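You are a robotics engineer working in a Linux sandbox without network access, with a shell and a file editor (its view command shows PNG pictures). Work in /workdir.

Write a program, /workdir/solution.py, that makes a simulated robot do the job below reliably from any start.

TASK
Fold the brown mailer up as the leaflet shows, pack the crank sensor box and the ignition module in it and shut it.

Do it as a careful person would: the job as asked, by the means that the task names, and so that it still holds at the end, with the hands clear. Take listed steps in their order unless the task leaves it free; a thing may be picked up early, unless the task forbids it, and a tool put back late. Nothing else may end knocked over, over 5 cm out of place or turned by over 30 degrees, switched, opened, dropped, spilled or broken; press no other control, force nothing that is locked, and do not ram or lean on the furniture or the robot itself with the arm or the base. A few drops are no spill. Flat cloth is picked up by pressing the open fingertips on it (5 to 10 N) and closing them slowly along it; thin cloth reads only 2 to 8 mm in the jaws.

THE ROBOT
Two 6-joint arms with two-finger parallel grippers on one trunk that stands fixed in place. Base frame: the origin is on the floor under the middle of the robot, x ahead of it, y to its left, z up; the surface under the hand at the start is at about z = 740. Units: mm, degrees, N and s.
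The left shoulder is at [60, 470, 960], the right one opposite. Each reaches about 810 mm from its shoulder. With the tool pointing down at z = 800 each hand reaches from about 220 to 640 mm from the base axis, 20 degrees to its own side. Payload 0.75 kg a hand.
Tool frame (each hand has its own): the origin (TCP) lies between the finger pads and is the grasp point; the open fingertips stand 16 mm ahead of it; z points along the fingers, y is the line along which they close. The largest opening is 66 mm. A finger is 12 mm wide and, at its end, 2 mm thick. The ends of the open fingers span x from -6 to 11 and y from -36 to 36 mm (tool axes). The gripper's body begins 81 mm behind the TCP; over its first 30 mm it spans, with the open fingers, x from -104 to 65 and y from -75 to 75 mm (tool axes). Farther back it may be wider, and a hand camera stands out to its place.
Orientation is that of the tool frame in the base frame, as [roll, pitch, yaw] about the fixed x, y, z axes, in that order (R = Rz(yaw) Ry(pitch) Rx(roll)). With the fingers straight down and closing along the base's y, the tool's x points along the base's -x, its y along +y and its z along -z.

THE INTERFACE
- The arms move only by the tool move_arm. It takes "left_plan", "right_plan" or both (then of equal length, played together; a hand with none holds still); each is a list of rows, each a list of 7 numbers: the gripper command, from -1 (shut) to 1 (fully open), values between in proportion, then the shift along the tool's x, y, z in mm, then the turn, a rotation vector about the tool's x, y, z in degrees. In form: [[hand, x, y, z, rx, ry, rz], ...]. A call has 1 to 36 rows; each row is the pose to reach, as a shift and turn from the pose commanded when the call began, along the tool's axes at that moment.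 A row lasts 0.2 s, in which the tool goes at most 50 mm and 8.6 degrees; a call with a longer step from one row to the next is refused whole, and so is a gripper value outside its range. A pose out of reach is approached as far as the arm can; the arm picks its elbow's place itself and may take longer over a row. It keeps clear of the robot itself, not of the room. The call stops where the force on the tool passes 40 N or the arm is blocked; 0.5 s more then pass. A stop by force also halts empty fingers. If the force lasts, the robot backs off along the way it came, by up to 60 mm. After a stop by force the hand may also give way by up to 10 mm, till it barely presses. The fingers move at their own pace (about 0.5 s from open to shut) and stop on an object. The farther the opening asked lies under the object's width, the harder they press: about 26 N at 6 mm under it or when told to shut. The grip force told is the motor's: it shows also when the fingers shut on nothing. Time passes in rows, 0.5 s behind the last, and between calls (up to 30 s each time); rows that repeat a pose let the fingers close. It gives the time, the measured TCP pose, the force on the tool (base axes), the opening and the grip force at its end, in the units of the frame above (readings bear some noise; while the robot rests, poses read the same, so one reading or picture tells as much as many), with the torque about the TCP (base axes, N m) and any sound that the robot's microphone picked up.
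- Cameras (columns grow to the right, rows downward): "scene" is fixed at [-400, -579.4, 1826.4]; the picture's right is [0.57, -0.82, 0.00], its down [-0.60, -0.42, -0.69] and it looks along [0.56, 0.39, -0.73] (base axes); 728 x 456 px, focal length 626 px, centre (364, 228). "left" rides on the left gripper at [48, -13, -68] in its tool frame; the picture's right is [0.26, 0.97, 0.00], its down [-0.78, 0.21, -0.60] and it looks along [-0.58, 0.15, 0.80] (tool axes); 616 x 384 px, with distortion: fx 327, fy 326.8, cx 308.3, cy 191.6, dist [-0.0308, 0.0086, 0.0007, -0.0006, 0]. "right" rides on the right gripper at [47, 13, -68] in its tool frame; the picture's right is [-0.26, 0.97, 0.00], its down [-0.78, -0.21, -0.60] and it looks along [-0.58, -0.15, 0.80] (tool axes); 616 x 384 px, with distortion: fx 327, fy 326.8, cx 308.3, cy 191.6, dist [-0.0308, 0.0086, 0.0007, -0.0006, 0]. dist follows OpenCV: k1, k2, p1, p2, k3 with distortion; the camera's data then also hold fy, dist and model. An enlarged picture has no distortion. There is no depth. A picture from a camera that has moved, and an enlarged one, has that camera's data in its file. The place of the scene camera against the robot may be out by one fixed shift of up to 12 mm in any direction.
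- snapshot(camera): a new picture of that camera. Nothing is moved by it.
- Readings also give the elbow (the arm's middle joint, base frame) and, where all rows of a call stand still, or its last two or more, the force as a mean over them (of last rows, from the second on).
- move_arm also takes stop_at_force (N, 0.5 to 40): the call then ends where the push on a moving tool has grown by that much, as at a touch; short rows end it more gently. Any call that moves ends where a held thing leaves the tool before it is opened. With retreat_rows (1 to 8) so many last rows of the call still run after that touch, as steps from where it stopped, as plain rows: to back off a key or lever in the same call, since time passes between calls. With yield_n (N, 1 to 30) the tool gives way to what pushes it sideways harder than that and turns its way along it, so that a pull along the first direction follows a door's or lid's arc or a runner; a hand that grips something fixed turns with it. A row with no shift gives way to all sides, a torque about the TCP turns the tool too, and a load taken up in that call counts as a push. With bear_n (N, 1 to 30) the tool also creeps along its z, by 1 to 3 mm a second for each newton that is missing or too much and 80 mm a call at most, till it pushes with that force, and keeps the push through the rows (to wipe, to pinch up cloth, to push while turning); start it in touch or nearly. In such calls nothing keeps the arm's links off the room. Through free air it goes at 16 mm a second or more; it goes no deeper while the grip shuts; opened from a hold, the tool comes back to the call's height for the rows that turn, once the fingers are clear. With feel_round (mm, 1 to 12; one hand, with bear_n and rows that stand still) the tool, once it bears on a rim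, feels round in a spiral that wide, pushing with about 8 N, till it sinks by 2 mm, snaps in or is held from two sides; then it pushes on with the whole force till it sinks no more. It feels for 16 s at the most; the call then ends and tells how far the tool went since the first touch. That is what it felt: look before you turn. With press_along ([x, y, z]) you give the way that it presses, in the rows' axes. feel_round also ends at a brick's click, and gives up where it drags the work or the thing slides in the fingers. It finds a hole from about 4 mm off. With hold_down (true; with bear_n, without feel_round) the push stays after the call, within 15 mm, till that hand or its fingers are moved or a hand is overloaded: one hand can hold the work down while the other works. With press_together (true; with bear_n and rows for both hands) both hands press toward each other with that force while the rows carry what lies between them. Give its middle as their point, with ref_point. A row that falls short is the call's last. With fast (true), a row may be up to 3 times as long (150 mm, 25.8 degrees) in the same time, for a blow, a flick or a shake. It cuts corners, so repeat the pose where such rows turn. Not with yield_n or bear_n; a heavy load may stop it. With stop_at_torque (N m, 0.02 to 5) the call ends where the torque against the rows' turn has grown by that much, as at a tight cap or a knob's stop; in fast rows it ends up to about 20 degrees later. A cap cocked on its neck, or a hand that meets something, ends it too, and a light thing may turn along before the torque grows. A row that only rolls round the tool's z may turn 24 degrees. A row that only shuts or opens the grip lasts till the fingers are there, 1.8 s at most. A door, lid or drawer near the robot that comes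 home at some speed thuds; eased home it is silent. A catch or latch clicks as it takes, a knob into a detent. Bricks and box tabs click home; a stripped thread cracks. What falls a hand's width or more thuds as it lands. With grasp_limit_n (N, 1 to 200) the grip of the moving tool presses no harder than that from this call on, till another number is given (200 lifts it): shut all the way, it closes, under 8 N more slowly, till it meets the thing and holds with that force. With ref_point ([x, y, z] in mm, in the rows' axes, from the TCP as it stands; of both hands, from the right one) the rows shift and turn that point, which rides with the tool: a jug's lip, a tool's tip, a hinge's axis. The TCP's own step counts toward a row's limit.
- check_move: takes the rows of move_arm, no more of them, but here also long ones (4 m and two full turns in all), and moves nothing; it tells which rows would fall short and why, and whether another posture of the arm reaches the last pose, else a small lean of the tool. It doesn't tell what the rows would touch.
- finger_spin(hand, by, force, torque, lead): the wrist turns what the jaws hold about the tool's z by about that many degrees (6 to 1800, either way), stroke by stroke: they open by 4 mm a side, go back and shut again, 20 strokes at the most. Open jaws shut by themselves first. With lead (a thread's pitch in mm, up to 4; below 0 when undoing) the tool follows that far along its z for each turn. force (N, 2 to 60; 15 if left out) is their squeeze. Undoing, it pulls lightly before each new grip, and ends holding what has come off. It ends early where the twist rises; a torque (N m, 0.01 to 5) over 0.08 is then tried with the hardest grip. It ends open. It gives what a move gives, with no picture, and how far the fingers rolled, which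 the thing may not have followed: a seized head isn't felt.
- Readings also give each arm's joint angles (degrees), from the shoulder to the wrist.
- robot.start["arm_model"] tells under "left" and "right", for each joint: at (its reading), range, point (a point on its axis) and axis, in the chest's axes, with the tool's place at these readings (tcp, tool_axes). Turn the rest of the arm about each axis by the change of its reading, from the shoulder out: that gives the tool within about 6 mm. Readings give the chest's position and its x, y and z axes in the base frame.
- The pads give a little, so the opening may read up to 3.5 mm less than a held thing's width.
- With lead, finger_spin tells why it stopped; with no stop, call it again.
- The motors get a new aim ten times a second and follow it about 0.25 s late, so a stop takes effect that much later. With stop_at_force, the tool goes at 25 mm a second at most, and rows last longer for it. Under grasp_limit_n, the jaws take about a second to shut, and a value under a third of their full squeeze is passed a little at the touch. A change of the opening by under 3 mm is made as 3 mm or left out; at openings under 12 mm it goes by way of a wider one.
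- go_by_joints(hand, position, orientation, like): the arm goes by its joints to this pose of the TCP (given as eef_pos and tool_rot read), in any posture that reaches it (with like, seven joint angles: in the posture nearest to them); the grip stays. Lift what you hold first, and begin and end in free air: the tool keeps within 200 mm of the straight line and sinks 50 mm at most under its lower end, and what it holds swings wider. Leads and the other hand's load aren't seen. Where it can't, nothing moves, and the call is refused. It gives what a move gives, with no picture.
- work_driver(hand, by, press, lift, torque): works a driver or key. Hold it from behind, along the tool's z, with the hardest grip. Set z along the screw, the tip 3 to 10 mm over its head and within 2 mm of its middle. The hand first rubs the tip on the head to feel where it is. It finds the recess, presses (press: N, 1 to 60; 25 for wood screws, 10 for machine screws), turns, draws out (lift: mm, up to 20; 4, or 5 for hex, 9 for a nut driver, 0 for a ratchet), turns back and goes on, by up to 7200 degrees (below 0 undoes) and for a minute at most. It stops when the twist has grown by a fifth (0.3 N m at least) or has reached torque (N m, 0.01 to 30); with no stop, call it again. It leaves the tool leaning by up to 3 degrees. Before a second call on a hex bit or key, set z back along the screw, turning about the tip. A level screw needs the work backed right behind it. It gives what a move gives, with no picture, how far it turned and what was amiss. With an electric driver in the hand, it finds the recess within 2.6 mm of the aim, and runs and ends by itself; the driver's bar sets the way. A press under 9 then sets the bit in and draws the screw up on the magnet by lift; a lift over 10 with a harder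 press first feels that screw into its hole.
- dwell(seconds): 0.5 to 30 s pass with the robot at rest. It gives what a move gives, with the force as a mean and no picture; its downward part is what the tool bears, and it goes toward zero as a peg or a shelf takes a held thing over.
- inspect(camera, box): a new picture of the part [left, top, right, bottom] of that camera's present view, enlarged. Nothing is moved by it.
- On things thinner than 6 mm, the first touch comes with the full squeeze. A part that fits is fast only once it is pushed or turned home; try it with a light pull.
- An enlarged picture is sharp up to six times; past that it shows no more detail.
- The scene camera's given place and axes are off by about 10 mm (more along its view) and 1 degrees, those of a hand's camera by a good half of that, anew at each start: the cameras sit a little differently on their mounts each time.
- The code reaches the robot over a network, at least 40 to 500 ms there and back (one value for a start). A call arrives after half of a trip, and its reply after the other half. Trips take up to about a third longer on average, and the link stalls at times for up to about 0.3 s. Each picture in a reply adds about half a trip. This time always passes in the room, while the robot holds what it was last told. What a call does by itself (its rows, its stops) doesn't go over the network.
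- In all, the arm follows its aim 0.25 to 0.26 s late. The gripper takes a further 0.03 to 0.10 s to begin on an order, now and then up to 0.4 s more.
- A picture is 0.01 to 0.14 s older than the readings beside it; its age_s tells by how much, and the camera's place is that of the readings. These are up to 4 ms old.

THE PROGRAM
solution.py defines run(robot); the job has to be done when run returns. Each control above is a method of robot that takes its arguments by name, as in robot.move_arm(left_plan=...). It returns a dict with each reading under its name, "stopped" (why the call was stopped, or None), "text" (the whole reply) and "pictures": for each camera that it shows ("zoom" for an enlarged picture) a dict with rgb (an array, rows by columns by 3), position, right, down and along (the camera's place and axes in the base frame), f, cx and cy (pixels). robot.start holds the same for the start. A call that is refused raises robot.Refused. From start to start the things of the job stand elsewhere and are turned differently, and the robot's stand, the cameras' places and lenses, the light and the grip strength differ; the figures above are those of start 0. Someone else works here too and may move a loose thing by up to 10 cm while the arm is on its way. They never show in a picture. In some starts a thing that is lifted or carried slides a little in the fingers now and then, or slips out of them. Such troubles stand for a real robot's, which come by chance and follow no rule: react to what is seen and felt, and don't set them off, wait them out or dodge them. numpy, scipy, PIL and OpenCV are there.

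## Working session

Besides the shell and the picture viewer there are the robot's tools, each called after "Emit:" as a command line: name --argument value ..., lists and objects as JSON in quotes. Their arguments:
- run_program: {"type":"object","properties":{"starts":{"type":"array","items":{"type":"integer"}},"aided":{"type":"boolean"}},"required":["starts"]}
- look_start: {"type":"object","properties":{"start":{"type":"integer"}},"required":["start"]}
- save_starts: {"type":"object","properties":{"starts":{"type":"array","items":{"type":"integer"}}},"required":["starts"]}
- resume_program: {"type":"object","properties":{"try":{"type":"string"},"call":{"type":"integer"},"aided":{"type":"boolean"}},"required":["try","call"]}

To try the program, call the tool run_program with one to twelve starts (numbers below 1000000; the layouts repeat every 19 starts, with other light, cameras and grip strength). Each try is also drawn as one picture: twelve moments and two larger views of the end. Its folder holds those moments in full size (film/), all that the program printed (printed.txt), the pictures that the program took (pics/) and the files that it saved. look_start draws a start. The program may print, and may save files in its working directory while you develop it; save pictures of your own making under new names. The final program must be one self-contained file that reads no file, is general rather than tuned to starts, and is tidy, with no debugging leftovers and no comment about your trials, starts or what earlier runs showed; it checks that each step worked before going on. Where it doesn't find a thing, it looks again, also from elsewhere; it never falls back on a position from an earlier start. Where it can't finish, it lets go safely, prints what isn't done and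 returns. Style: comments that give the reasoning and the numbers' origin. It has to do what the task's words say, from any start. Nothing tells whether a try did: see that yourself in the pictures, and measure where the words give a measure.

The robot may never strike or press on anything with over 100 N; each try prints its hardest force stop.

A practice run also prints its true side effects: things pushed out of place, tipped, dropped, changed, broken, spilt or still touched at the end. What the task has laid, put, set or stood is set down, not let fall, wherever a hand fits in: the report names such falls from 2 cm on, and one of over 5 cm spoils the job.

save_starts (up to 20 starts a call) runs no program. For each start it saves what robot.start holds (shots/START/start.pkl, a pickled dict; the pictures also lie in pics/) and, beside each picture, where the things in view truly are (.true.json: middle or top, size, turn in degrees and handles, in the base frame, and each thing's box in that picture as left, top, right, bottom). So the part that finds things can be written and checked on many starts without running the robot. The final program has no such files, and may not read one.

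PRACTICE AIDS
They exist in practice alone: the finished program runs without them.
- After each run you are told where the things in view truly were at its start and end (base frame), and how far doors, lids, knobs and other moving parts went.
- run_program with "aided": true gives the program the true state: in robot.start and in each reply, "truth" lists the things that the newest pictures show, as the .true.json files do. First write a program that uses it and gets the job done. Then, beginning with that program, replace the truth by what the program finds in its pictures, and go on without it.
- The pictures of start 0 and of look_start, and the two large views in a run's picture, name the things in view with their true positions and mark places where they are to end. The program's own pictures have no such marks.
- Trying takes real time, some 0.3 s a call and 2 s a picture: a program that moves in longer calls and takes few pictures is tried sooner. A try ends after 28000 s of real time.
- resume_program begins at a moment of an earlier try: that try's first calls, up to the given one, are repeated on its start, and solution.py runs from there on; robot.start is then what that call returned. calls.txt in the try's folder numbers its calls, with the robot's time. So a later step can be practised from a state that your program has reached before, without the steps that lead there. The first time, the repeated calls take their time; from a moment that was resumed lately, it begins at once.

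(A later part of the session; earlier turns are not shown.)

```bash
cd /workdir && cat src/g_items.py src/h_run.py; cat build.py; ls dev; cat lg.sh
```

```text
# ------------------------------------------------------------------------------------------- goods

class Item(NamedTuple):
    name: str
    side: int
    size: np.ndarray
    squeeze: float  # N: enough to lift it, and no more
    channel: str  # the View's image in which it stands out
    face: tuple  # its top as rectangles (from x, to x, from y, to y) with their values there, against the table's


ITEMS = (Item("ignition module", 1, vec(80, 48, 17), 16, "shade",  # black body, white label, grey plug
              ((-39.5, 20, -22, 22, -0.7), (-34.5, 14.5, -14.5, 14.5, 0.45), (21, 39, -16, 16, 0.3))),
         Item("crank sensor box", -1, vec(90, 48, 18), 12, "tan",  # blue, with a grey band and white letters
              ((-45, 45, -24, 24, -0.65), (-41, 41, -3, 21, -0.1), (-34, 34, -15, -5, -0.35))))
GRIP_HEIGHT = 6.0  # of the fingertips over the item's underside
SURE_MATCH, FAIR_MATCH = 0.6, 0.48  # the items correlate by 0.5 to 0.85, other things by up to 0.5
CARRIES = 5  # tries, since an item may slip out more than once


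def match_item(view, item, centre, reach, base, cell, yaws):
    """Place and correlation of the best match of an item's top, with its underside `base` over the table."""
    def local_contrast(image, known):
        mean, share = (cv2.GaussianBlur(np.float32(part), (0, 0), 12 / cell) for part in (image * known, known))
        return np.clip(image - mean / (share + 1e-3), -0.5, 0.5) * known

    half = 60.0
    x, y = np.meshgrid(*[np.arange(-half, half + cell / 2, cell)] * 2, indexing="ij")
    face = np.zeros_like(x)
    for x0, x1, y0, y1, value in item.face:
        cover = np.clip(np.minimum(x - x0, x1 - x) / cell + 0.5, 0, 1) * np.clip(np.minimum(y - y0, y1 - y) / cell + 0.5, 0, 1)
        face += cover * (value - face)
    area = np.float32((np.abs(x) < item.size[0] / 2 + 6) & (np.abs(y) < item.size[1] / 2 + 6))
    stencil = np.float32(local_contrast(face, np.ones_like(face)) * area)
    pixels = view.from_above(centre, half + cell * round(reach / cell), cell, base + item.size[2])
    known = view.shows(pixels) & (sample(np.float32(view.fingers), pixels) == 0)
    evidence = local_contrast(sample(getattr(view, item.channel), pixels), known)
    found, score = best_match(evidence, stencil / norm(stencil), cell, yaws, area)
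    return found + vec(*centre[:2], 0), score


def find_item(view, item, centre, reach, base=0.0):
    """An item's most likely x, y and yaw in the base frame, within `reach` of `centre`, and the correlation."""
    place, score = match_item(view, item, centre, reach, base, 2.5, np.arange(0, 360, 6))
    yaws = place[2] + np.r_[-5:6, 175:186]  # its two ends are much alike
    place, score = match_item(view, item, place, 28, base, 1, yaws)
    dev_item(view, item, centre, reach, base, place, score)  #DEV
    return place, score


def search(arm, item):
    """Look over this hand's part of the table for an item. Glare can hide it from any one direction."""
    found = []
    for x, y, heading in ((270, 330, 0), (270, 180, 0), (270, 470, 0), (380, 260, -20), (380, 420, 20), (300, 200, -60)):
        pose = arm.rig.mailer.to_local(Pose(vec(x, arm.side * y, TABLE + 300), aim(arm.side * heading, 100)))
        if arm.reaches(pose):
            arm.jump(pose)
            found.append(find_item(arm.look(), item, vec(430, arm.side * y), 260))
            if found[-1][1] > SURE_MATCH:
                break
    place, score = max(found, key=lambda match: match[1])
    if score < FAIR_MATCH:
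        raise Failed(f"the {item.name} was not found")
    return place


def grasp_for(arm, place, pitch=90, spin=0):
    """The grasp across an item at that place, of the two that there are."""
    options = []
    for turn in (0, 180):
        pose = Pose(vec(*place[:2], TABLE + GRIP_HEIGHT), aim(place[2] + turn, pitch, spin), OPEN)
        joints = arm.joints_for(pose), arm.joints_for(pose.moved(110 * UP))
        if all(q is not None for q in joints):
            # The wrist cannot roll through 180 degrees, so start near the roll with which the item is put down.
            options.append((abs(joints[0][5] + 0.65 * spin), turn, pose))
    if not options:
        raise Blocked("the item is out of reach as it lies")
    return arm.rig.mailer.to_local(min(options)[2])


def holds(arm, item):
    return arm.goal.gap == 0 and abs(arm.gap - item.size[1]) < 7


def check_held(arm, item):
    if not holds(arm, item):
        raise Blocked(f"the {item.name} is not in the hand")


def pick_up(arm, item, place, pitch=90, spin=0):
    """Take an item and lift it a little. It may have been moved while the hand was on its way, so the last
    look is from just above it."""
    for _ in range(TRIES):
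        grasp = grasp_for(arm, place, pitch, spin)
        arm.jump(grasp.moved(110 * UP))
        arm.go(grasp.moved(45 * UP + 20 * grasp.rot[:, 0]))  # from here the camera sees both its ends
        aimed, (place, score) = place, find_item(arm.look(), item, place, 120)
        if score < FAIR_MATCH:
            break
        if norm(place[:2] - aimed[:2]) < 12 and abs(wrap(place[2] - aimed[2], 180)) < 10:
            grasp = grasp_for(arm, place, pitch, spin)
            arm.go(grasp.moved(25 * UP))
            arm.settle()
            arm.go(grasp, step=10)
            arm.grip(0, hold=5, grasp_limit_n=item.squeeze)
            arm.shift(12 * UP, step=4)
            check_held(arm, item)
            return
        arm.shift(65 * UP)
    raise Blocked(f"the {item.name} has gone")


def set_down(arm, item, pose):
    arm.go(pose.moved(10 * UP), step=12)
    check_held(arm, item)
    arm.settle()
    arm.go(pose.moved(-UP), step=4, hold=1)
    arm.grip(min(arm.gap + 8, OPEN), grasp_limit_n=200)
    arm.shift(80 * UP)


def rise_empty(arm, item):
    """Get the hand up and open. An item that is still in it goes back to where it was taken."""
    if holds(arm, item):
        arm.retrace()
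    arm.go(Pose(vec(*arm.aimed.tip[:2], 110)))
    arm.grip(OPEN, hold=1, grasp_limit_n=200)


def put_aside(arm, item):
    """Carry an item out of the hands' way, so low that it comes to no harm if it slips."""
    outline = arm.rig.mailer.outline()
    spot = vec(535, arm.side * 362, arm.side * 15)  # the grippers' bodies come down to the table nearer than this
    while norm(outline[:, :2] - spot[:2], axis=1).min() < 65:
        spot[1] += arm.side * 10
    place = search(arm, item)
    for _ in range(CARRIES):
        if norm(place[:2] - spot[:2]) < 15 and abs(wrap(place[2] - spot[2], 180)) < 20:
            return
        try:
            pick_up(arm, item, place)
            set_down(arm, item, grasp_for(arm, spot)._replace(gap=0))
        except Blocked as trouble:
            dev_note("BLOCKED", trouble)  #DEV
            print("Trying again:", trouble)
        rise_empty(arm, item)
        place = search(arm, item)
    raise Failed(f"the {item.name} could not be put aside")


def seat_in_hand(arm, item):
    """Where the item's underside is from the fingertips, in the mailer's axes: it may have slid in the grip."""
    mailer, view = arm.rig.mailer, arm.look()
    tip = mailer.to_base(arm.actual).tip
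    yaws = mailer.place[2] + np.r_[-4:5:2, 176:185:2]
    matches = [(*match_item(view, item, tip, 20, tip[2] - TABLE - drop, 1, yaws), drop) for drop in np.arange(0, 19, 2)]
    place, score, drop = max(matches, key=lambda match: match[1])
    dev_item(view, item, tip, 20, tip[2] - TABLE - drop, place, score)  #DEV
    dev_note("   in hand", mailer.axes.T @ vec(*(place[:2] - tip[:2]), -drop), "tip z", round(tip[2]), [int(100 * m[1]) for m in matches])  #DEV
    return mailer.axes.T @ vec(*(place[:2] - tip[:2]), 0) if score > FAIR_MATCH else ZERO


def lies_clear(mailer, item, place):
    """Whether an item lies in its half of the floor, clear of where the tuck flap and the wing come down."""
    corners = vec(*((x, y, 0) for x in SIDES for y in SIDES)) * item.size / 2 @ rz(place[2]).T
    x, y, _ = ((corners + vec(*place[:2], 0) - mailer.origin) @ mailer.axes).T
    dev_note("   lies", x.min().round(), x.max().round(), y.min().round(), y.max().round())  #DEV
    return x.min() > -49 and -3 < (item.side * y).min() and (item.side * y).max() < 79


def pack(arm, item):
    """Lay an item into its half of the mailer; if it does not come to lie well, move it there."""
    mailer, side = arm.rig.mailer, arm.side
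    berth = Pose(vec(2, side * 29, CARD + GRIP_HEIGHT), aim(0, 76, 180))  # so the gripper's body clears the lid
    place, inside = None, False
    for _ in range(CARRIES):
        try:
            pick_up(arm, item, place if inside else search(arm, item), 76, 180)
            if not inside:
                arm.go(Pose(vec(-40, side * 175, 20), berth.rot))
                check_held(arm, item)
                survey(arm.other)
                arm.go(Pose(vec(-40, side * 165, 92)), Pose(vec(-25, side * 29, 92)), berth.moved(76 * UP))
                check_held(arm, item)
            set_down(arm, item, berth.moved(-seat_in_hand(arm, item)))
        except Blocked as trouble:
            dev_note("BLOCKED", trouble)  #DEV
            print("Trying again:", trouble)
        rise_empty(arm, item)
        if abs(arm.aimed.tip[1]) < 150:
            arm.go(Pose(vec(-50, side * 60, 150)))
        survey(arm)
        find_item(arm.look(), item, mailer.origin, 75, CARD)  #DEV
        survey(arm.other)  # the near wall hides this half from this hand's camera
        place, score = find_item(arm.other.look(), item, mailer.origin, 75, CARD)
        inside = score > FAIR_MATCH
        if inside and lies_clear(mailer, item, place):
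            return
        if DEV["truth"] and norm(vec(*true_state(DEV["truth"])[2].get(item.name, dict(centre=mailer.place))["centre"][:2]) - mailer.place[:2]) < 50: return  #DEV
    raise Failed(f"the {item.name} could not be packed")


# ----------------------------------------------------------------------------------------- the job

def work(arm, task, hold, step, hoped, done):
    """Do a step while the other hand holds the card, until a look shows that it is `done`. `hoped` gives
    the angles that the panels concerned usually take."""
    holder, mailer = arm.other, arm.rig.mailer
    for _ in range(TRIES):
        if done(mailer.angles):
            return
        dev_step(arm.rig, task, _)  #DEV
        try:
            let_go(arm)
            if holder.hold is not hold:
                let_go(holder)
                holder.hold = hold
                hold(holder)
                if survey(arm) > 8:
                    raise Blocked("the mailer has moved under the holding hand")
            step(arm)
        except Blocked as trouble:
            dev_note("BLOCKED", trouble)  #DEV
            arm.retrace()
            let_go(holder)
        if survey(arm, hoped) > 8:
            let_go(holder)
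    if not done(mailer.angles):
        raise Failed(f"could not {task}")


def bend(arm, task, hold, step, hoped, least):
    """A step that is done when the first of its panels is folded by at `least` so many degrees."""
    work(arm, task, hold, step, hoped, lambda angles: angles[next(iter(hoped))] >= least)


def move_mailer(rig, place):
    for arm in rig.arms.values():
        let_go(arm)
    survey(rig.left)
    for _ in range(TRIES):
        if rig.mailer.distance(place) < 12:
            return
        dev_step(rig, "slide", _)  #DEV
        slide_mailer(rig, place)
        survey(rig.left)
    if rig.mailer.distance(place) > 25:
        raise Failed("the blank could not be moved")


def clear_table(rig):
    for item in ITEMS:
        arm = rig.arms[item.side]
        dev_step(rig, "park " + item.name, 0)  #DEV
        put_aside(arm, item)
        stand_aside(arm)


def crease_walls(rig):
    right, wing = rig.right, ("wing", -1)
    move_mailer(rig, vec(np.clip(rig.room - 280, 315, 345), 0, 0))
    bend(right, "lift the wing", hold_lid, lift_wing, {wing: 17}, 5)
    bend(right, "crease the front wall", hold_front_wall, crease_front_wall, {"front": 25, wing: 20}, 17)
    bend(right, "raise the back wall", hold_floor_edge, raise_back_wall, {"back": 54, "lid": 1, wing: 20}, 35)


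def fold_walls(rig):
    right, wing = rig.right, ("wing", -1)
    move_mailer(rig, vec(np.clip(rig.room - 180, 397, 410), 0, 0))
    for wall, step in (("back", fold_back_wall), ("front", fold_front_wall)):
        hoped = {wall: 88, (wall + " ear", 1): -15, (wall + " ear", -1): -15}
        bend(right, f"fold the {wall} wall", hold_side_panel, step, hoped, 80)
    work(right, "flatten the wing", hold_side_panel, flatten_wing, {wing: 0}, lambda angles: angles[wing] < 8)


def fold_ears(rig):
    ends = (("front", -1), ("back", 1))
    for arm in (rig.right, rig.left):
        for wall, end in ends:
            bend(arm, f"fold the {arm.name} {wall} ear", hold_side_panel, partial(fold_ear, end=end),
                 {(wall + " ear", arm.side): 90, wall: 87}, 78)
    for wall, end in ends:
        bend(rig.left, f"set the {wall} wall upright", hold_side_panel, partial(nudge_wall, end=end), {wall: 88}, 84)


def fold_side(arm, hold_for_roll):
    strips = [(name, arm.side) for name in ("outer", "top", "inner")]

    def curled(angles):  # a finger needs 8 mm under the free edge
        return vec(63, 6.6, 60.4) @ np.sin(np.radians(np.cumsum([angles[strip] for strip in strips]))) > 8

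    def locked(angles):
        return strips[2] in arm.rig.mailer.locked and angles[strips[0]] > 80

    work(arm, f"curl the {arm.name} side", hold_floor, curl_side, dict(zip(strips, (5, 3, 3))), curled)
    bend(arm, f"raise the {arm.name} side", hold_floor, raise_side, dict(zip(strips, (52, 18, 15))), 35)
    work(arm, f"roll in the {arm.name} side", hold_for_roll, roll_side, dict(zip(strips, (90, 84, 96))), locked)


def fold_right(rig):
    fold_side(rig.right, hold_side_panel)


def fold_left(rig):
    fold_side(rig.left, hold_near_wall)


def pack_items(rig):
    for arm in rig.arms.values():
        let_go(arm)
    for item in ITEMS:
        dev_step(rig, "pack " + item.name, 0)  #DEV
        pack(rig.arms[item.side], item)


def fold_flaps(rig):
    bend(rig.left, "fold the tuck flap", hold_far_wall, fold_tuck, {"tuck": 64, "lid": 1}, 52)
    for arm in (rig.left, rig.right):
        bend(arm, f"fold the {arm.name} wing", hold_far_wall, fold_wing, {("wing", arm.side): 87, "lid": 1}, 82)


def shut(rig):
    bend(rig.right, "shut the lid", stand_by, shut_lid, {"lid": 90, "tuck": 88}, 87)


def stand_by(arm):
    stand_aside(arm)


def run(robot):
    rig = Rig(robot)
    try:
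        for stage in (calibrate, clear_table, crease_walls, fold_walls, fold_ears, fold_right, fold_left, pack_items,
                      fold_flaps, shut):
            if dev_skip(rig, stage):  #DEV
                continue  #DEV
            stage(rig)
    except Failed as failure:
        print("Not done:", failure)
        dev_note("FAILED", failure)  #DEV
        for arm in rig.arms.values():
            let_go(arm)
    dev_end(rig)  #DEV
import sys,glob,re
src=''.join(open(f).read() for f in sorted(glob.glob('/workdir/src/*.py')))
args=dict(a.split('=') if '=' in a else (a,1) for a in sys.argv[1:])
if 'final' in args:
    src=''.join(l for l in src.splitlines(True) if '#DEV' not in l); assert 'dev_' not in src
else:
    r=args.get('resume'); r=r and (r.split(':')[0],int(r.split(':')[1]))
    src+=f"\nRESUME={r!r}\nSTOP_AT={args.get('stop')!r}\nTRUTH={args.get('truth','')!r}\n"+open('/workdir/dev/hooks.py').read()
    if 'extra' in args: src+=open('/workdir/dev/'+args['extra']+'.py').read()
open(args.get('out','/workdir/solution.py'),'w').write(src)
a2.py
a3.py
a4.py
a5.py
clear.py
ctl.py
design.py
dry.py
dry2.py
e1.py
e10.py
e11.py
e12.py
e13.py
e14.py
e15.py
e16.py
e17.py
e18.py
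e19.py
e2.py
e20.py
e21.py
e22.py
e23.py
e24.py
e25.py
e3.py
e4.py
e5.py
e6.py
e7.py
e8.py
e9.py
ed.py
env.py
flat.py
hooks.py
kin.py
lib0.py
load.py
model.py
mv.py
mv2.py
ops.py
rect.py
sol_050.py
src_053
t_all.py
t_cal.py
t_cal2.py
t_cal3.py
tr.py
#!/bin/sh
# compact logs of the runs whose folder starts with $1
for d in $(ls -d runs/$1 2>/dev/null || ls -d runs/$1*); do echo "== $d"; python3 - $d <<'P'
import sys,re
o=''
for l in open(sys.argv[1]+'/log.txt'):
    l=re.sub(r'\s+',' ',l.rstrip()) 
    o+=(' |' if l.startswith(' ') else '\n')+l
print(o.replace('[ ','[').strip())
P
done
```

```bash
cd /workdir && cat dev/hooks.py dev/ed.py dev/dry2.py dev/load.py dev/mv2.py dev/t_all.py; ls runs | tail -20
```

```text
# ======== development hooks (not in the final build)
import pickle, os, time as _time
np.set_printoptions(precision=1, suppress=True, linewidth=200)
DEV = dict(n=0, truth=[], log=open("log.txt", "w"), views=[], tag="", resumed=False, t0=_time.process_time())
TRUE_NAMES = {"front": "front wall", "back": "back wall", "lid": "lid", "tuck": "tuck flap"}
for _s, _n in ((1, "left "), (-1, "right ")):
    for _k, _v in (("front ear", "front ear"), ("back ear", "back ear"), ("wing", "lid wing"), ("outer", "outer wall"), ("top", "wall top"), ("inner", "inner wall")):
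        TRUE_NAMES[_k, _s] = _n + _v
SHORT = {k: "".join(w[0] for w in v.split()).upper() for k, v in TRUE_NAMES.items()}
def dev_note(*a):
    DEV["log"].write(" ".join(map(str, a)) + "\n"); DEV["log"].flush()
def dev_call(rig, control, arguments, reply):
    DEV["n"] += 1
    if "truth" in reply: DEV["truth"] = reply["truth"]
    if reply.get("stopped"): dev_note("   STOP", DEV["n"], reply["stopped"][:150])
    if reply.get("heard"): dev_note("   heard", DEV["n"], reply["heard"])
    extra = [k for k in reply if "reach" in k]
    if extra: dev_note("   short", DEV["n"], extra, [reply[k] for k in extra])
    if control != "snapshot":
        DEV.setdefault("moves", []).append((DEV["n"], DEV["tag"], control, {k: v for k, v in reply.items() if k not in ("text", "pictures")},
            {s: (a.goal, a.true_pose(a.read_joints())) for s, a in rig.arms.items()}, rig.mailer.place.copy()))
def true_state(truth):
    T = {t["name"].replace("brown mailer ", ""): t for t in truth}
    P = {"front wall": (-54, 0), "back wall": (54, 0), "left outer wall": (0, 93.3), "right outer wall": (0, -93.3)}
    a = [P[k] for k in P if k in T]; b = [T[k]["pivot"][:2] for k in P if k in T]
    if "brown mailer" in T: a.append((0, 0)); b.append(T["brown mailer"]["centre"][:2])
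    place = None
    if len(a) >= 2 and np.ptp(a, axis=0).max() > 90:
        a, b = np.array(a, float), np.array(b, float)
        yaw = np.degrees(np.angle((((b - b.mean(0)) @ [1, 1j]) * ((a - a.mean(0)) @ [1, 1j]).conj()).sum()))
        place = vec(*(b.mean(0) - rz(yaw)[:2, :2] @ a.mean(0)), yaw)
    return place, {k: T[v]["now"] for k, v in TRUE_NAMES.items() if v in T}, T
def dev_view(view):
    rig = view.arm.rig
    DEV["views"].append(dict(n=DEV["n"], tag=DEV["tag"], side=view.arm.side, q=view.q, gap=view.gap, mount=view.arm.mount, cast=view.arm.cast, truth=DEV["truth"],
        lens={k: v for k, v in view.lens.items() if k != "rgb"}, errors={s: a.errors.copy() for s, a in rig.arms.items()},
        joints={s: a.read_joints() for s, a in rig.arms.items()}, gaps={s: a.gap for s, a in rig.arms.items()},
        gauge=getattr(rig, 'gauge', None), place=rig.mailer.place.copy(), angles=dict(rig.mailer.angles), locked=set(rig.mailer.locked)))
    dev_save()
def dev_save():
    pickle.dump(DEV["views"], open("views.pkl", "wb"))
def dev_flat(view, camera, seen, misses):
    DEV.setdefault("flat", []).append(int((np.abs(misses) < 1).sum()))
def dev_calibrated(rig, worst):
    place = np.mean([p for p in (true_state(v["truth"])[0] for v in DEV["views"][-8:]) if p is not None] or [rig.mailer.place], 0)
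    rig.gauge = (place, rig.mailer.place.copy())
    dev_note("CAL", round(worst, 1), len(DEV.get("flat")), rig.mailer.place, "off", rig.mailer.place - place, "L", rig.left.errors[:6], "R", rig.right.errors[:6])
def gauged(rig, place):
    if place is None: return None
    a, b = rig.gauge
    return vec(*(b[:2] + rz(b[2] - a[2])[:2, :2] @ (place[:2] - a[:2])), place[2] + b[2] - a[2])
def angle_text(angles, old=None):
    return " ".join(f"{SHORT[k]}={v:.0f}" for k, v in angles.items() if k in SHORT and (abs(v) > 2.5 if old is None else abs(v - old[k]) > 1.5))
def dev_survey(view, hoped, state, quality):
    mailer = view.arm.rig.mailer
    place, angles, T = true_state(DEV["truth"])
    fit = dict(zip(PANELS, state[3:]))
    DEV["views"][-1].update(kind="survey", loose=dict(hoped), fit=state, quality=quality)
    tilt = T.get("brown mailer", {}).get("tilt")
    err = "" if place is None else state[:3] - gauged(view.arm.rig, place)
    moved = state[:3] - mailer.place
    text = " ".join(f"{SHORT[k]}={fit[k]:.0f}" + (f"({angles[k]:.0f})" if k in angles and abs(angles[k] - fit[k]) > 1.5 else "" if k in angles else "?")
                    for k in SHORT if k in dict(hoped) and abs(fit[k]) > 2.5 or abs(fit[k] - mailer.angles[k]) > 2.5 or k in angles and abs(angles[k] - fit[k]) > 4.5)
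    dev_note(f"  [{DEV['n']}] q{quality:.2f}", f"moved {moved}" if norm(moved * (1, 1, 2)) > 2.5 else "", f"err {err}" if place is not None and norm(err * (1, 1, 2)) > 2.2 else "", f"tilt {tilt}" if tilt else "", text)
def dev_item(view, item, centre, reach, base, place, score):
    DEV["views"][-1].update(kind="item", item=item.name, centre=centre, reach=reach, base=base)
    t = true_state(DEV["truth"])[2].get(item.name)
    err = ""
    if t:
        e = place - gauged(view.arm.rig, vec(*t["centre"][:2], t["yaw"])); e[2] = wrap(e[2])
        err = f"err {e} z{t['centre'][2]:.0f}" + (f" tilt {t['tilt']}" if t["tilt"] else "")
    dev_note(f"  [{DEV['n']}]", item.name[:5], place, f"{score:.2f}", err)
def dev_step(rig, task, tries):
    DEV["tag"] = task
    dev_note(f"{task}{' AGAIN' if tries else ''} ({DEV['n']}, {rig.reply['time']:.0f}s)")
    state = ({s: {k: (v.__name__ if callable(v) else [tuple(p) for p in v] if k == "trail" else tuple(v) if isinstance(v, Pose) else v) for k, v in a.__dict__.items() if k != "rig"} for s, a in rig.arms.items()},
             dict(rig.mailer.__dict__), {k: v for k, v in rig.__dict__.items() if k not in ("robot", "reply", "mailer", "arms", "left", "right")}, DEV["stage"])
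    DEV.setdefault("states", {})[DEV["n"]] = pickle.dumps(state)
    pickle.dump(DEV["states"], open("states.pkl", "wb"))
def dev_skip(rig, stage):
    DEV["stage"] = stage.__name__
    if RESUME and not DEV["resumed"]:
        arms, mailer, rest, name = pickle.loads(pickle.load(open(f"/workdir/runs/{RESUME[0]}/states.pkl", "rb"))[RESUME[1]])
        if name != stage.__name__: return True
        DEV["resumed"] = True; DEV["n"] = RESUME[1]
        rig.mailer.__dict__.update(mailer); rig.__dict__.update(rest)
        for s, a in rig.arms.items():
            d = arms[s]; d["goal"], d["command"], d["trail"] = Pose(*d["goal"]), Pose(*d["command"]), [Pose(*p) for p in d["trail"]]
            d["hold"] = d["hold"] and globals()[d["hold"]]
            a.__dict__.update(d)
    if STOP_AT == stage.__name__ or DEV.get("stopped"):
        DEV["stopped"] = True
        return True
    return False
def dev_end(rig):
    dev_save(); pickle.dump([(n, t, c, r, {s: tuple(map(tuple, v)) for s, v in g.items()}, p) for n, t, c, r, g, p in DEV.get("moves", [])], open("moves.pkl", "wb"))
    dev_note("END calls", DEV["n"], "t", rig.reply["time"], "cpu", round(_time.process_time() - DEV["t0"]), angle_text(rig.mailer.angles))
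_run = run
def run(robot):
    if RESUME:
        import pickle as _p
        st = dict(robot.start); s0 = _p.load(open("/workdir/shots/0/start.pkl", "rb"))
        last = _p.load(open(f"/workdir/runs/{RESUME[0]}/moves.pkl", "rb"))
        last = [m for m in last if m[0] <= RESUME[1]][-1][3]
        st = {**last, **st, "pictures": s0["pictures"]}
        class R:
            start = st; Refused = robot.Refused
            def __getattr__(s, k): return getattr(robot, k)
        robot_ = R()
    else: robot_ = robot
    try: _run(robot_)
    except Exception:
        import traceback; dev_note(traceback.format_exc()); dev_save(); raise
def sub(f,a,b,n=1):
    p='/workdir/'+f; s=open(p).read(); assert s.count(a)>=1,(f,a); assert n!=1 or s.count(a)==1,(f,a,s.count(a)); open(p,'w').write(s.replace(a,b))
def between(f,a,z,b):
    p='/workdir/'+f; s=open(p).read(); i=s.index(a); j=s.index(z,i) if z else len(s); open(p,'w').write(s[:i]+b+s[j:])
"""dry run of the new program: perfect servo, nominal fold results; checks reach, clearances, jump paths"""
import sys,pickle,os,json,subprocess
subprocess.run(['python3','/workdir/build.py','out=/tmp/dry_sol.py'])
os.makedirs('/tmp/dry',exist_ok=True); os.chdir('/tmp/dry')
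exec(open('/tmp/dry_sol.py').read())
from scipy.spatial import ConvexHull,cKDTree
from scipy.ndimage import distance_transform_edt as edt
def hull(P,step):
    P=np.array(P,float); H=ConvexHull(P); o=[]
    for s in H.simplices:
        a,b,c=P[s]; n=int(max(norm(b-a),norm(c-a),norm(c-b))/step)+1
        o+=[a+(b-a)*i/n+(c-a)*j/n for i in range(n+1) for j in range(n+1-i)]
    o=np.array(o); return o[np.unique(np.round(o/step*1.5),axis=0,return_index=True)[1]]
SEC=[(16,-1.6,8.3,0.3,1.6),(-10,-10,15,2.5,12),(-34,-19,21,4.6,23),(-52,-27,30,6,26),(-81,-17,23,5,24)]
sec=lambda s:[(x,y,s[0]) for x in s[1:3] for y in s[3:]]
FT=hull(sec(SEC[0])+sec(SEC[1]),5); FB=np.vstack([hull(sec(a)+sec(b),9) for a,b in zip(SEC[1:],SEC[2:])])
box=lambda xs,ys,zs:[(x,y,z) for x in xs for y in ys for z in zs]
BODY={'rail':hull(box((-18,22),(-75,75),(-81,-106)),12),'wrist':hull(box((-28,28),(-28,28),(-106,-230)),16),
 'block':hull([(x,y,z) for x,z in[(-95,-104),(-106,-131),(-63,-147),(-55,-118),(-20,-106),(-20,-130)] for y in(-22,22)],12),
 'cam':hull([(x,y,z) for x,z in[(58,-62),(68,-80),(45,-72),(22,-100),(40,-100)] for y in(-24,24)],10)}
def parts(side,q,w):
    p,R,pl,_=chain(side,q); o=dict(BODY)
    o['tip']=np.vstack([(FT+vec(0,w/2,0))*vec(1,s,1) for s in SIDES]); o['fin']=np.vstack([(FB+vec(0,w/2,0))*vec(1,s,1) for s in SIDES])
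    o={k:v@R.T+p for k,v in o.items()}
    ax=pl[3]-pl[2]; u=np.cross(ax,UP); u/=norm(u); v=np.cross(ax,u)/norm(ax)
    o['arm']=np.array([pl[2]+ax*t+30*d for t in np.linspace(0,1,15) for d in(u,-u,v,-v)])
    return o
SD={}
for n,P in PANELS.items():
    m=np.zeros((1200,1200),np.uint8); cv2.fillPoly(m,[np.int32(np.round((P.corners+(200,300))*2))],1); SD[n]=((edt(1-m)-edt(m))/2).astype(np.float32)
def placings(place,angles): return dict(zip(PANELS,zip(*panel_frames(np.r_[place,[angles[n] for n in PANELS]]))))
def dist(P,n,T):
    R,t=T[n]; L=(P-t)@R; ij=np.clip(np.round((L[:,:2]+(200,300))*2).astype(int),0,1199); a=SD[n][ij[:,1],ij[:,0]]; b=np.abs(L[:,2])-1.5
    return (np.hypot(np.maximum(a,0),np.maximum(b,0))+np.minimum(np.maximum(a,b),0)).min()
NOM={'lift the wing':{('wing',-1):19},'crease the front wall':{'front':24},'raise the back wall':{'back':48},'fold the back wall':{'back':88},'fold the front wall':{'front':88},'flatten the wing':{('wing',-1):0},'fold the tuck flap':{'tuck':64},'shut the lid':{'lid':91,'tuck':88}}
for s,n in((1,'left'),(-1,'right')):
    NOM.update({f'fold the {n} front ear':{('front ear',s):87,'front':80},f'fold the {n} back ear':{('back ear',s):87,'back':80},f'curl the {n} side':{('outer',s):6,('top',s):10,('inner',s):8},f'raise the {n} side':{('outer',s):52,('top',s):18,('inner',s):15},f'roll in the {n} side':{('outer',s):90,('top',s):85,('inner',s):95},f'fold the {n} wing':{('wing',s):87}})
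for w in('front','back'): NOM[f'set the {w} wall upright']={w:88}
WARN={}; LOW=[]; WORK=[]
class Fake:
    class Refused(Exception): pass
    def __init__(s,start,fast=False):
        s.start=pickle.load(open(f'/workdir/shots/{start}/start.pkl','rb')); s.t=0; s.fast=fast; s.id=start
        s.N={1:'left',-1:'right'}; s.q={k:np.delete(vec(*s.start[h+'_joint angles']),2) for k,h in s.N.items()}
        s.c={k:s.q[k]-SAG*joint_torques(k,s.q[k],ZERO)[0] for k in SIDES}; s.w={k:66. for k in SIDES}; T=[]
        for c in('scene','left','right'): T+=json.load(open(f'/workdir/shots/{start}/pics/000_{c}.true.json'))['things']
        s.place,_,s.T=true_state(T); s.place0=s.place.copy(); s.angles=dict.fromkeys(PANELS,0.); s.held={k:False for k in SIDES}
        s.items={i.name:vec(*s.T[i.name]['centre'][:2],s.T[i.name]['yaw']) if i.name in s.T else vec(380,330*i.side,0) for i in ITEMS}
    def rep(s):
        r=dict(stopped=None,text='',time=s.t,pictures={})
        for k,h in s.N.items():
            p,R=chain(k,s.q[k])[:2]; r.update({h+'_eef_pos':list(p),h+'_tool_rot':list(Rotation.from_matrix(R).as_euler('xyz',degrees=True)),h+'_joint angles':list(np.insert(s.q[k],2,0)),h+'_ft_force':[0,0,0],h+'_gripper_width':s.w[k],h+'_gripper_force':0})
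        return r
    def warn(s,k,v):
        key=(DEV['tag'],k); WARN[key]=min(WARN.get(key,(1e9,)),(round(float(v)),s.id,DEV['n']))
    def check(s,moving,jump=False):
        W={k:parts(k,s.q[k],s.w[k]) for k in SIDES}
        for k in moving:
            h=s.N[k][0]+('J' if jump else '')
            dz=max(0,740-W[k]['tip'][:,2].min())
            for n,P in W[k].items():
                P[:,2]+=dz
                if P[:,2].min()<(760 if jump else 744) and (n!='tip' or jump): s.warn(f'{h} {n}/table',P[:,2].min()-740)
                d=np.maximum(P[:,0]-185,P[:,2]-833).min()
                if d<10: s.warn(f'{h} {n}/stand',d)
                Q=P[(np.abs(P[:,1]-s.place0[1])<260)&(P[:,2]<1060)]
                if len(Q):
                    d=(max(590,s.place0[0]+315)+0.3*(Q[:,2]-740)-Q[:,0]).min()
                    if d<15: s.warn(f'{h} {n}/leaflet',d)
                if not DEV['tag'].startswith(('park','pack')): LOW.append((DEV['tag'],P[P[:,2]<768,:2]))
            if jump or s.holder==k:
                T=placings(s.place,s.angles)
                for n,P in W[k].items():
                    for m in PANELS:
                        if (n=='tip' or n=='fin') and not jump: continue
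                        d=dist(P,m,T)
                        if d<(20 if jump else 3): s.warn(f'{h} {n}/{m}',d)
        tb=cKDTree(np.vstack(list(W[1].values()))); d,n=min((tb.query(P,distance_upper_bound=60)[0].min(),n) for n,P in W[-1].items())
        if d<25: s.warn(f'HANDS{"J" if jump else ""} r.{n}',d)
    holder=None
    def put(s,k,c):
        s.c[k]=c; t=c+SAG*joint_torques(k,c,ZERO)[0]; s.q[k]=np.clip(s.q[k],t-FRICTION,t+FRICTION)
    def move_arm(s,left_plan=None,right_plan=None,**kw):
        P={k:w for k,w in((1,left_plan),(-1,right_plan)) if w}; c0={k:chain(k,s.c[k])[:2] for k in P}; N=len(next(iter(P.values()))); assert N<=36
        for k in P:
            r=np.vstack([np.zeros(7),P[k]]); assert norm(np.diff(r[:,1:4],axis=0),axis=1).max()<=50
        for i in range(N):
            for k in P:
                r=np.array(P[k][i]); c=(solve_joints(k,c0[k][0]+c0[k][1]@r[1:4],c0[k][1]@from_rotvec(r[4:]),s.c[k]) or [None])[0]
                if c is None: s.warn(f'{k} REACH',0); continue
                if np.abs(c-s.c[k]).max()>25: s.warn(f'{k} joint jump',-np.abs(c-s.c[k]).max())
                m=min((c-LOWEST).min(),(HIGHEST-c).min())
                if m<6: s.warn(f'{k} joint limit',m)
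                s.put(k,c); s.w[k]=(r[0]+1)*33
                if DEV['tag'].startswith(('park','pack')):
                    tp,tR=chain(k,s.q[k])[:2]; tp=tp+tR@TIP
                    if s.w[k]<48: s.w[k]=48; s.items[[i.name for i in ITEMS if i.side==k][0]]=vec(tp[0],tp[1],atan(tR[1,1],tR[0,1])+90)
                elif DEV['tag']: WORK.append((k,DEV['tag'],s.q[k].copy()))
            if i%(4 if s.fast else 2)==0 or i==N-1: s.check(P)
< truncated lines 219-269 >
... '.join(v).replace("'",""))
    pickle.dump((LOW,WORK),open('/tmp/dry/low.pkl','wb'))
"""load the dev build and the views of a run"""
import sys,os,glob,pickle,subprocess,types
subprocess.run(['python3','/workdir/build.py','out=/tmp/dev_sol.py'])
os.makedirs('/tmp/dry',exist_ok=True); os.chdir('/tmp/dry')
exec(open('/tmp/dev_sol.py').read())
from PIL import Image
def dev_view(v): pass
CAST={}; NAMES=list(PANELS)
def load_views(run):
    d='/workdir/runs/'+run
    V=pickle.load(open(d+'/views.pkl','rb')); F=[f for f in sorted(glob.glob(d+'/pics/*.png'),key=lambda f:int(os.path.basename(f).split('_')[0])) if '/000_' not in f and 'zoom' not in f and 'scene' not in f]
    F=F[-len(V):]; out=[]
    for v,f in zip(V,F):
        def make(v=v,f=f):
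            rig=types.SimpleNamespace(mailer=Mailer(),gauge=v['gauge'],arms={}); rig.mailer.place=v['place'].copy(); rig.mailer.angles=dict(v['angles']); rig.mailer.locked=v.get('locked',set())
            for s in SIDES:
                a=Arm.__new__(Arm); a.rig=rig; a.side=s; a.errors=v['errors'][s]; a.name='left' if s>0 else 'right'; a.mount=v['mount']; a.cast=v.get('cast',CAST.get(s,np.ones(3)))
                a.read_joints=(lambda tool=None,s=s: v['q'] if tool else v['joints'][s]); rig.arms[s]=a
            rig.reply={a.name+'_gripper_width':v['gaps'][s] for s,a in rig.arms.items()}
            return View(rig.arms[v['side']],dict(v['lens'],rgb=np.array(Image.open(f).convert('RGB'))))
        out.append(dict(v,file=f,make=make))
    if 'cast' not in V[0]:
        for s in SIDES:
            w=[v for v in out if v['side']==s][0]['make'](); w.arm.look=lambda:w; balance_white(w.arm); CAST[s]=w.arm.cast
    return out
def true_of(v,rig):
    place,angles,T=true_state(v['truth']); place=gauged(rig,place)
    a={**v['angles'],**angles}
    return np.r_[v['place'] if place is None else place,[a[n] for n in NAMES]],angles
def overlay(w,state,scale=2,box=None):
    im=cv2.resize(np.uint8(np.clip(w.lens['rgb'],0,255)),None,fx=scale,fy=scale,interpolation=cv2.INTER_CUBIC)
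    e=Contours(w,state); ev=e.evidence(np.arange(-1,1.1))
    for p,a,h,x in zip(e.pixels,e.across,e.outer,ev):
        c=(90,90,255) if np.isnan(x).all() else (0,255,0) if np.nanmax(x)>.5 else (255,255,0) if np.nanmax(x)>.35 else (255,0,0)
        cv2.circle(im,tuple(np.int32((p+a*h)*scale*16-8)),16,c,-1,cv2.LINE_AA,4)
    return im if box is None else im[box[1]*scale:box[3]*scale,box[0]*scale:box[2]*scale]
def show(ims,cols):
    ims=ims+[ims[0]*0]*(-len(ims)%cols)
    Image.fromarray(np.vstack([np.hstack(ims[i:i+cols]) for i in range(0,len(ims),cols)])).save('/tmp/m.png')
def diff_text(s,t,known=None,th=1.5):
    return str((s[:3]-t[:3]).round(1))+' '+' '.join(f'{SHORT[n]}{t[3+i]:.0f}{s[3+i]-t[3+i]:+.0f}' for i,n in enumerate(NAMES) if n in SHORT and abs(s[3+i]-t[3+i])>th and (known is None or n in known))
"""print the moves of a run between two calls: goal and actual tips in the mailer's frame"""
import sys,pickle,glob,numpy as np
np.set_printoptions(precision=0,suppress=True,linewidth=200)
d=glob.glob(f'/workdir/runs/{sys.argv[1]}')[0]; a,b=int(sys.argv[2]),int(sys.argv[3]); sides=[{'l':1,'r':-1}[c] for c in (sys.argv[4] if len(sys.argv)>4 else 'lr')]
f=lambda v:' '.join(f'{x:.0f}' for x in v)
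for n,tag,c,r,g,p in pickle.load(open(d+'/moves.pkl','rb')):
    if a<=n<=b:
        y=np.radians(p[2]); R=np.array([[np.cos(y),np.sin(y),0],[-np.sin(y),np.cos(y),0],[0,0,1]]); o=np.array([p[0],p[1],740]); s=f'{n} {c[:4]} t{r["time"]:.0f}'
        for k in sides:
            h='left' if k>0 else 'right'; goal,act=g[k]
            s+=f' | {h[0]} aim {f(R@(goal[0]-o))} off {f(R@(act[0]-goal[0]))} F {f(R@np.array(r[h+"_ft_force"]))} w{r[h+"_gripper_width"]:.0f}'
        print(s,(r.get('stopped') or '')[:60],r.get('heard',''))
"""refit all surveys and item looks of some runs offline; print the bad ones and statistics"""
exec(open('/workdir/dev/load.py').read())
import multiprocessing as mp, re as _re
def dev_item(*a): pass
args=dict(a.split('=') for a in sys.argv[1:] if '=' in a)
if 'patch' in args: exec(open(args['patch']).read())
def one(run):
    out=[]
    for v in load_views(run):
        k=v.get('kind')
        if k!=args.get('kind','survey') or not _re.search(args.get('tag',''),v['tag']): continue
        w=v['make'](); rig=w.arm.rig
        if k=='survey':
            s,q=fit_mailer(w,v['loose']); t,known=true_of(v,rig); has=true_state(v['truth'])[0] is not None
            out.append((run,v['n'],v['tag'],v['side'],q,s,t,set(known),has,v['fit'],v['loose']))
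        else:
            item=[i for i in ITEMS if i.name==v['item']][0]; p,q=find_item(w,item,v['centre'],v['reach'],v['base']); t=true_state(v['truth'])[2].get(item.name)
            e=p-gauged(rig,vec(*t['centre'][:2],t['yaw'])) if t else p*np.nan; e[2]=wrap(e[2],180)
            out.append((run,v['n'],item.name[:5],v['reach'],v['side']==item.side,q,e))
    return out
runs=sorted(os.path.basename(d) for a in sys.argv[1:] if '=' not in a for d in glob.glob('/workdir/runs/'+a))
cv2.setNumThreads(1)
with mp.Pool(2) as P: R=sum(P.map(one,runs),[])
pickle.dump(R,open('/tmp/R.pkl','wb'))
if args.get('kind','survey')=='survey':
    print(len(R),'q',np.percentile([r[4] for r in R],[0,2,10,50,90]).round(2).tolist())
    for side in SIDES:
        E=np.array([(r[5]-r[6])[:3] for r in R if r[8] and r[3]==side]); print('place',side,E.mean(0),E.std(0),np.abs(E).max(0))
    print(' '.join(f"{SHORT[n]}:{np.mean(e):.0f}±{np.std(e):.1f}/{np.abs(e).max():.0f}" for i,n in enumerate(NAMES) if n in SHORT for e in [[r[5][3+i]-r[6][3+i] for r in R if n in r[7] and abs(r[6][3+i])>1]] if e))
    for r in R:
        bad=[n for i,n in enumerate(NAMES) if n in r[10] and n in r[7] and abs(r[5][3+i]-r[6][3+i])>float(args.get('th',5)) and n[0] not in('top','inner')]
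        if r[4]<.13 or bad or r[8] and norm((r[5]-r[6])[:3]*(1,1,2))>4.5: print(*r[:4],f'{r[4]:.2f}',diff_text(r[5],r[6],r[7],4))
else:
    for key in sorted({r[2:5] for r in R}):
        G=[r for r in R if r[2:5]==key]; ok=[r for r in G if norm(r[6][:2])<12]; E=np.array([r[6] for r in ok])
        print(*key,len(ok),'/',len(G),'q',np.percentile([r[5] for r in ok],[0,20,50]).round(2).tolist(),'false',[round(r[5],2) for r in G if not norm(r[6][:2])<12],E.mean(0),E.std(0),np.abs(E).max(0))
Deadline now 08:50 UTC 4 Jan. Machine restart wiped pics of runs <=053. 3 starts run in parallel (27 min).
Run 053 (12,0,8): 12: wing misread 8 (true 13) -> lifted again to 43 -> front crease failed 3x (blank slid -y). 0: go_by_joints refused after right back ear. 8: both sides CLICKED, but fitter misread the rolled left side.
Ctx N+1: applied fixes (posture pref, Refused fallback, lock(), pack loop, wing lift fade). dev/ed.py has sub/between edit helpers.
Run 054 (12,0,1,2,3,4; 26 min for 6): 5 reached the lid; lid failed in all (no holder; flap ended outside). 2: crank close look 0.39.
042_start12
043_start12
044_start12
045_start12
046_start12
047_start12
048_start12
049_start12
050_start12
051_start12
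052_start12
053_start0
053_start12
053_start8
054_start0
054_start1
054_start12
054_start2
054_start3
054_start4
```

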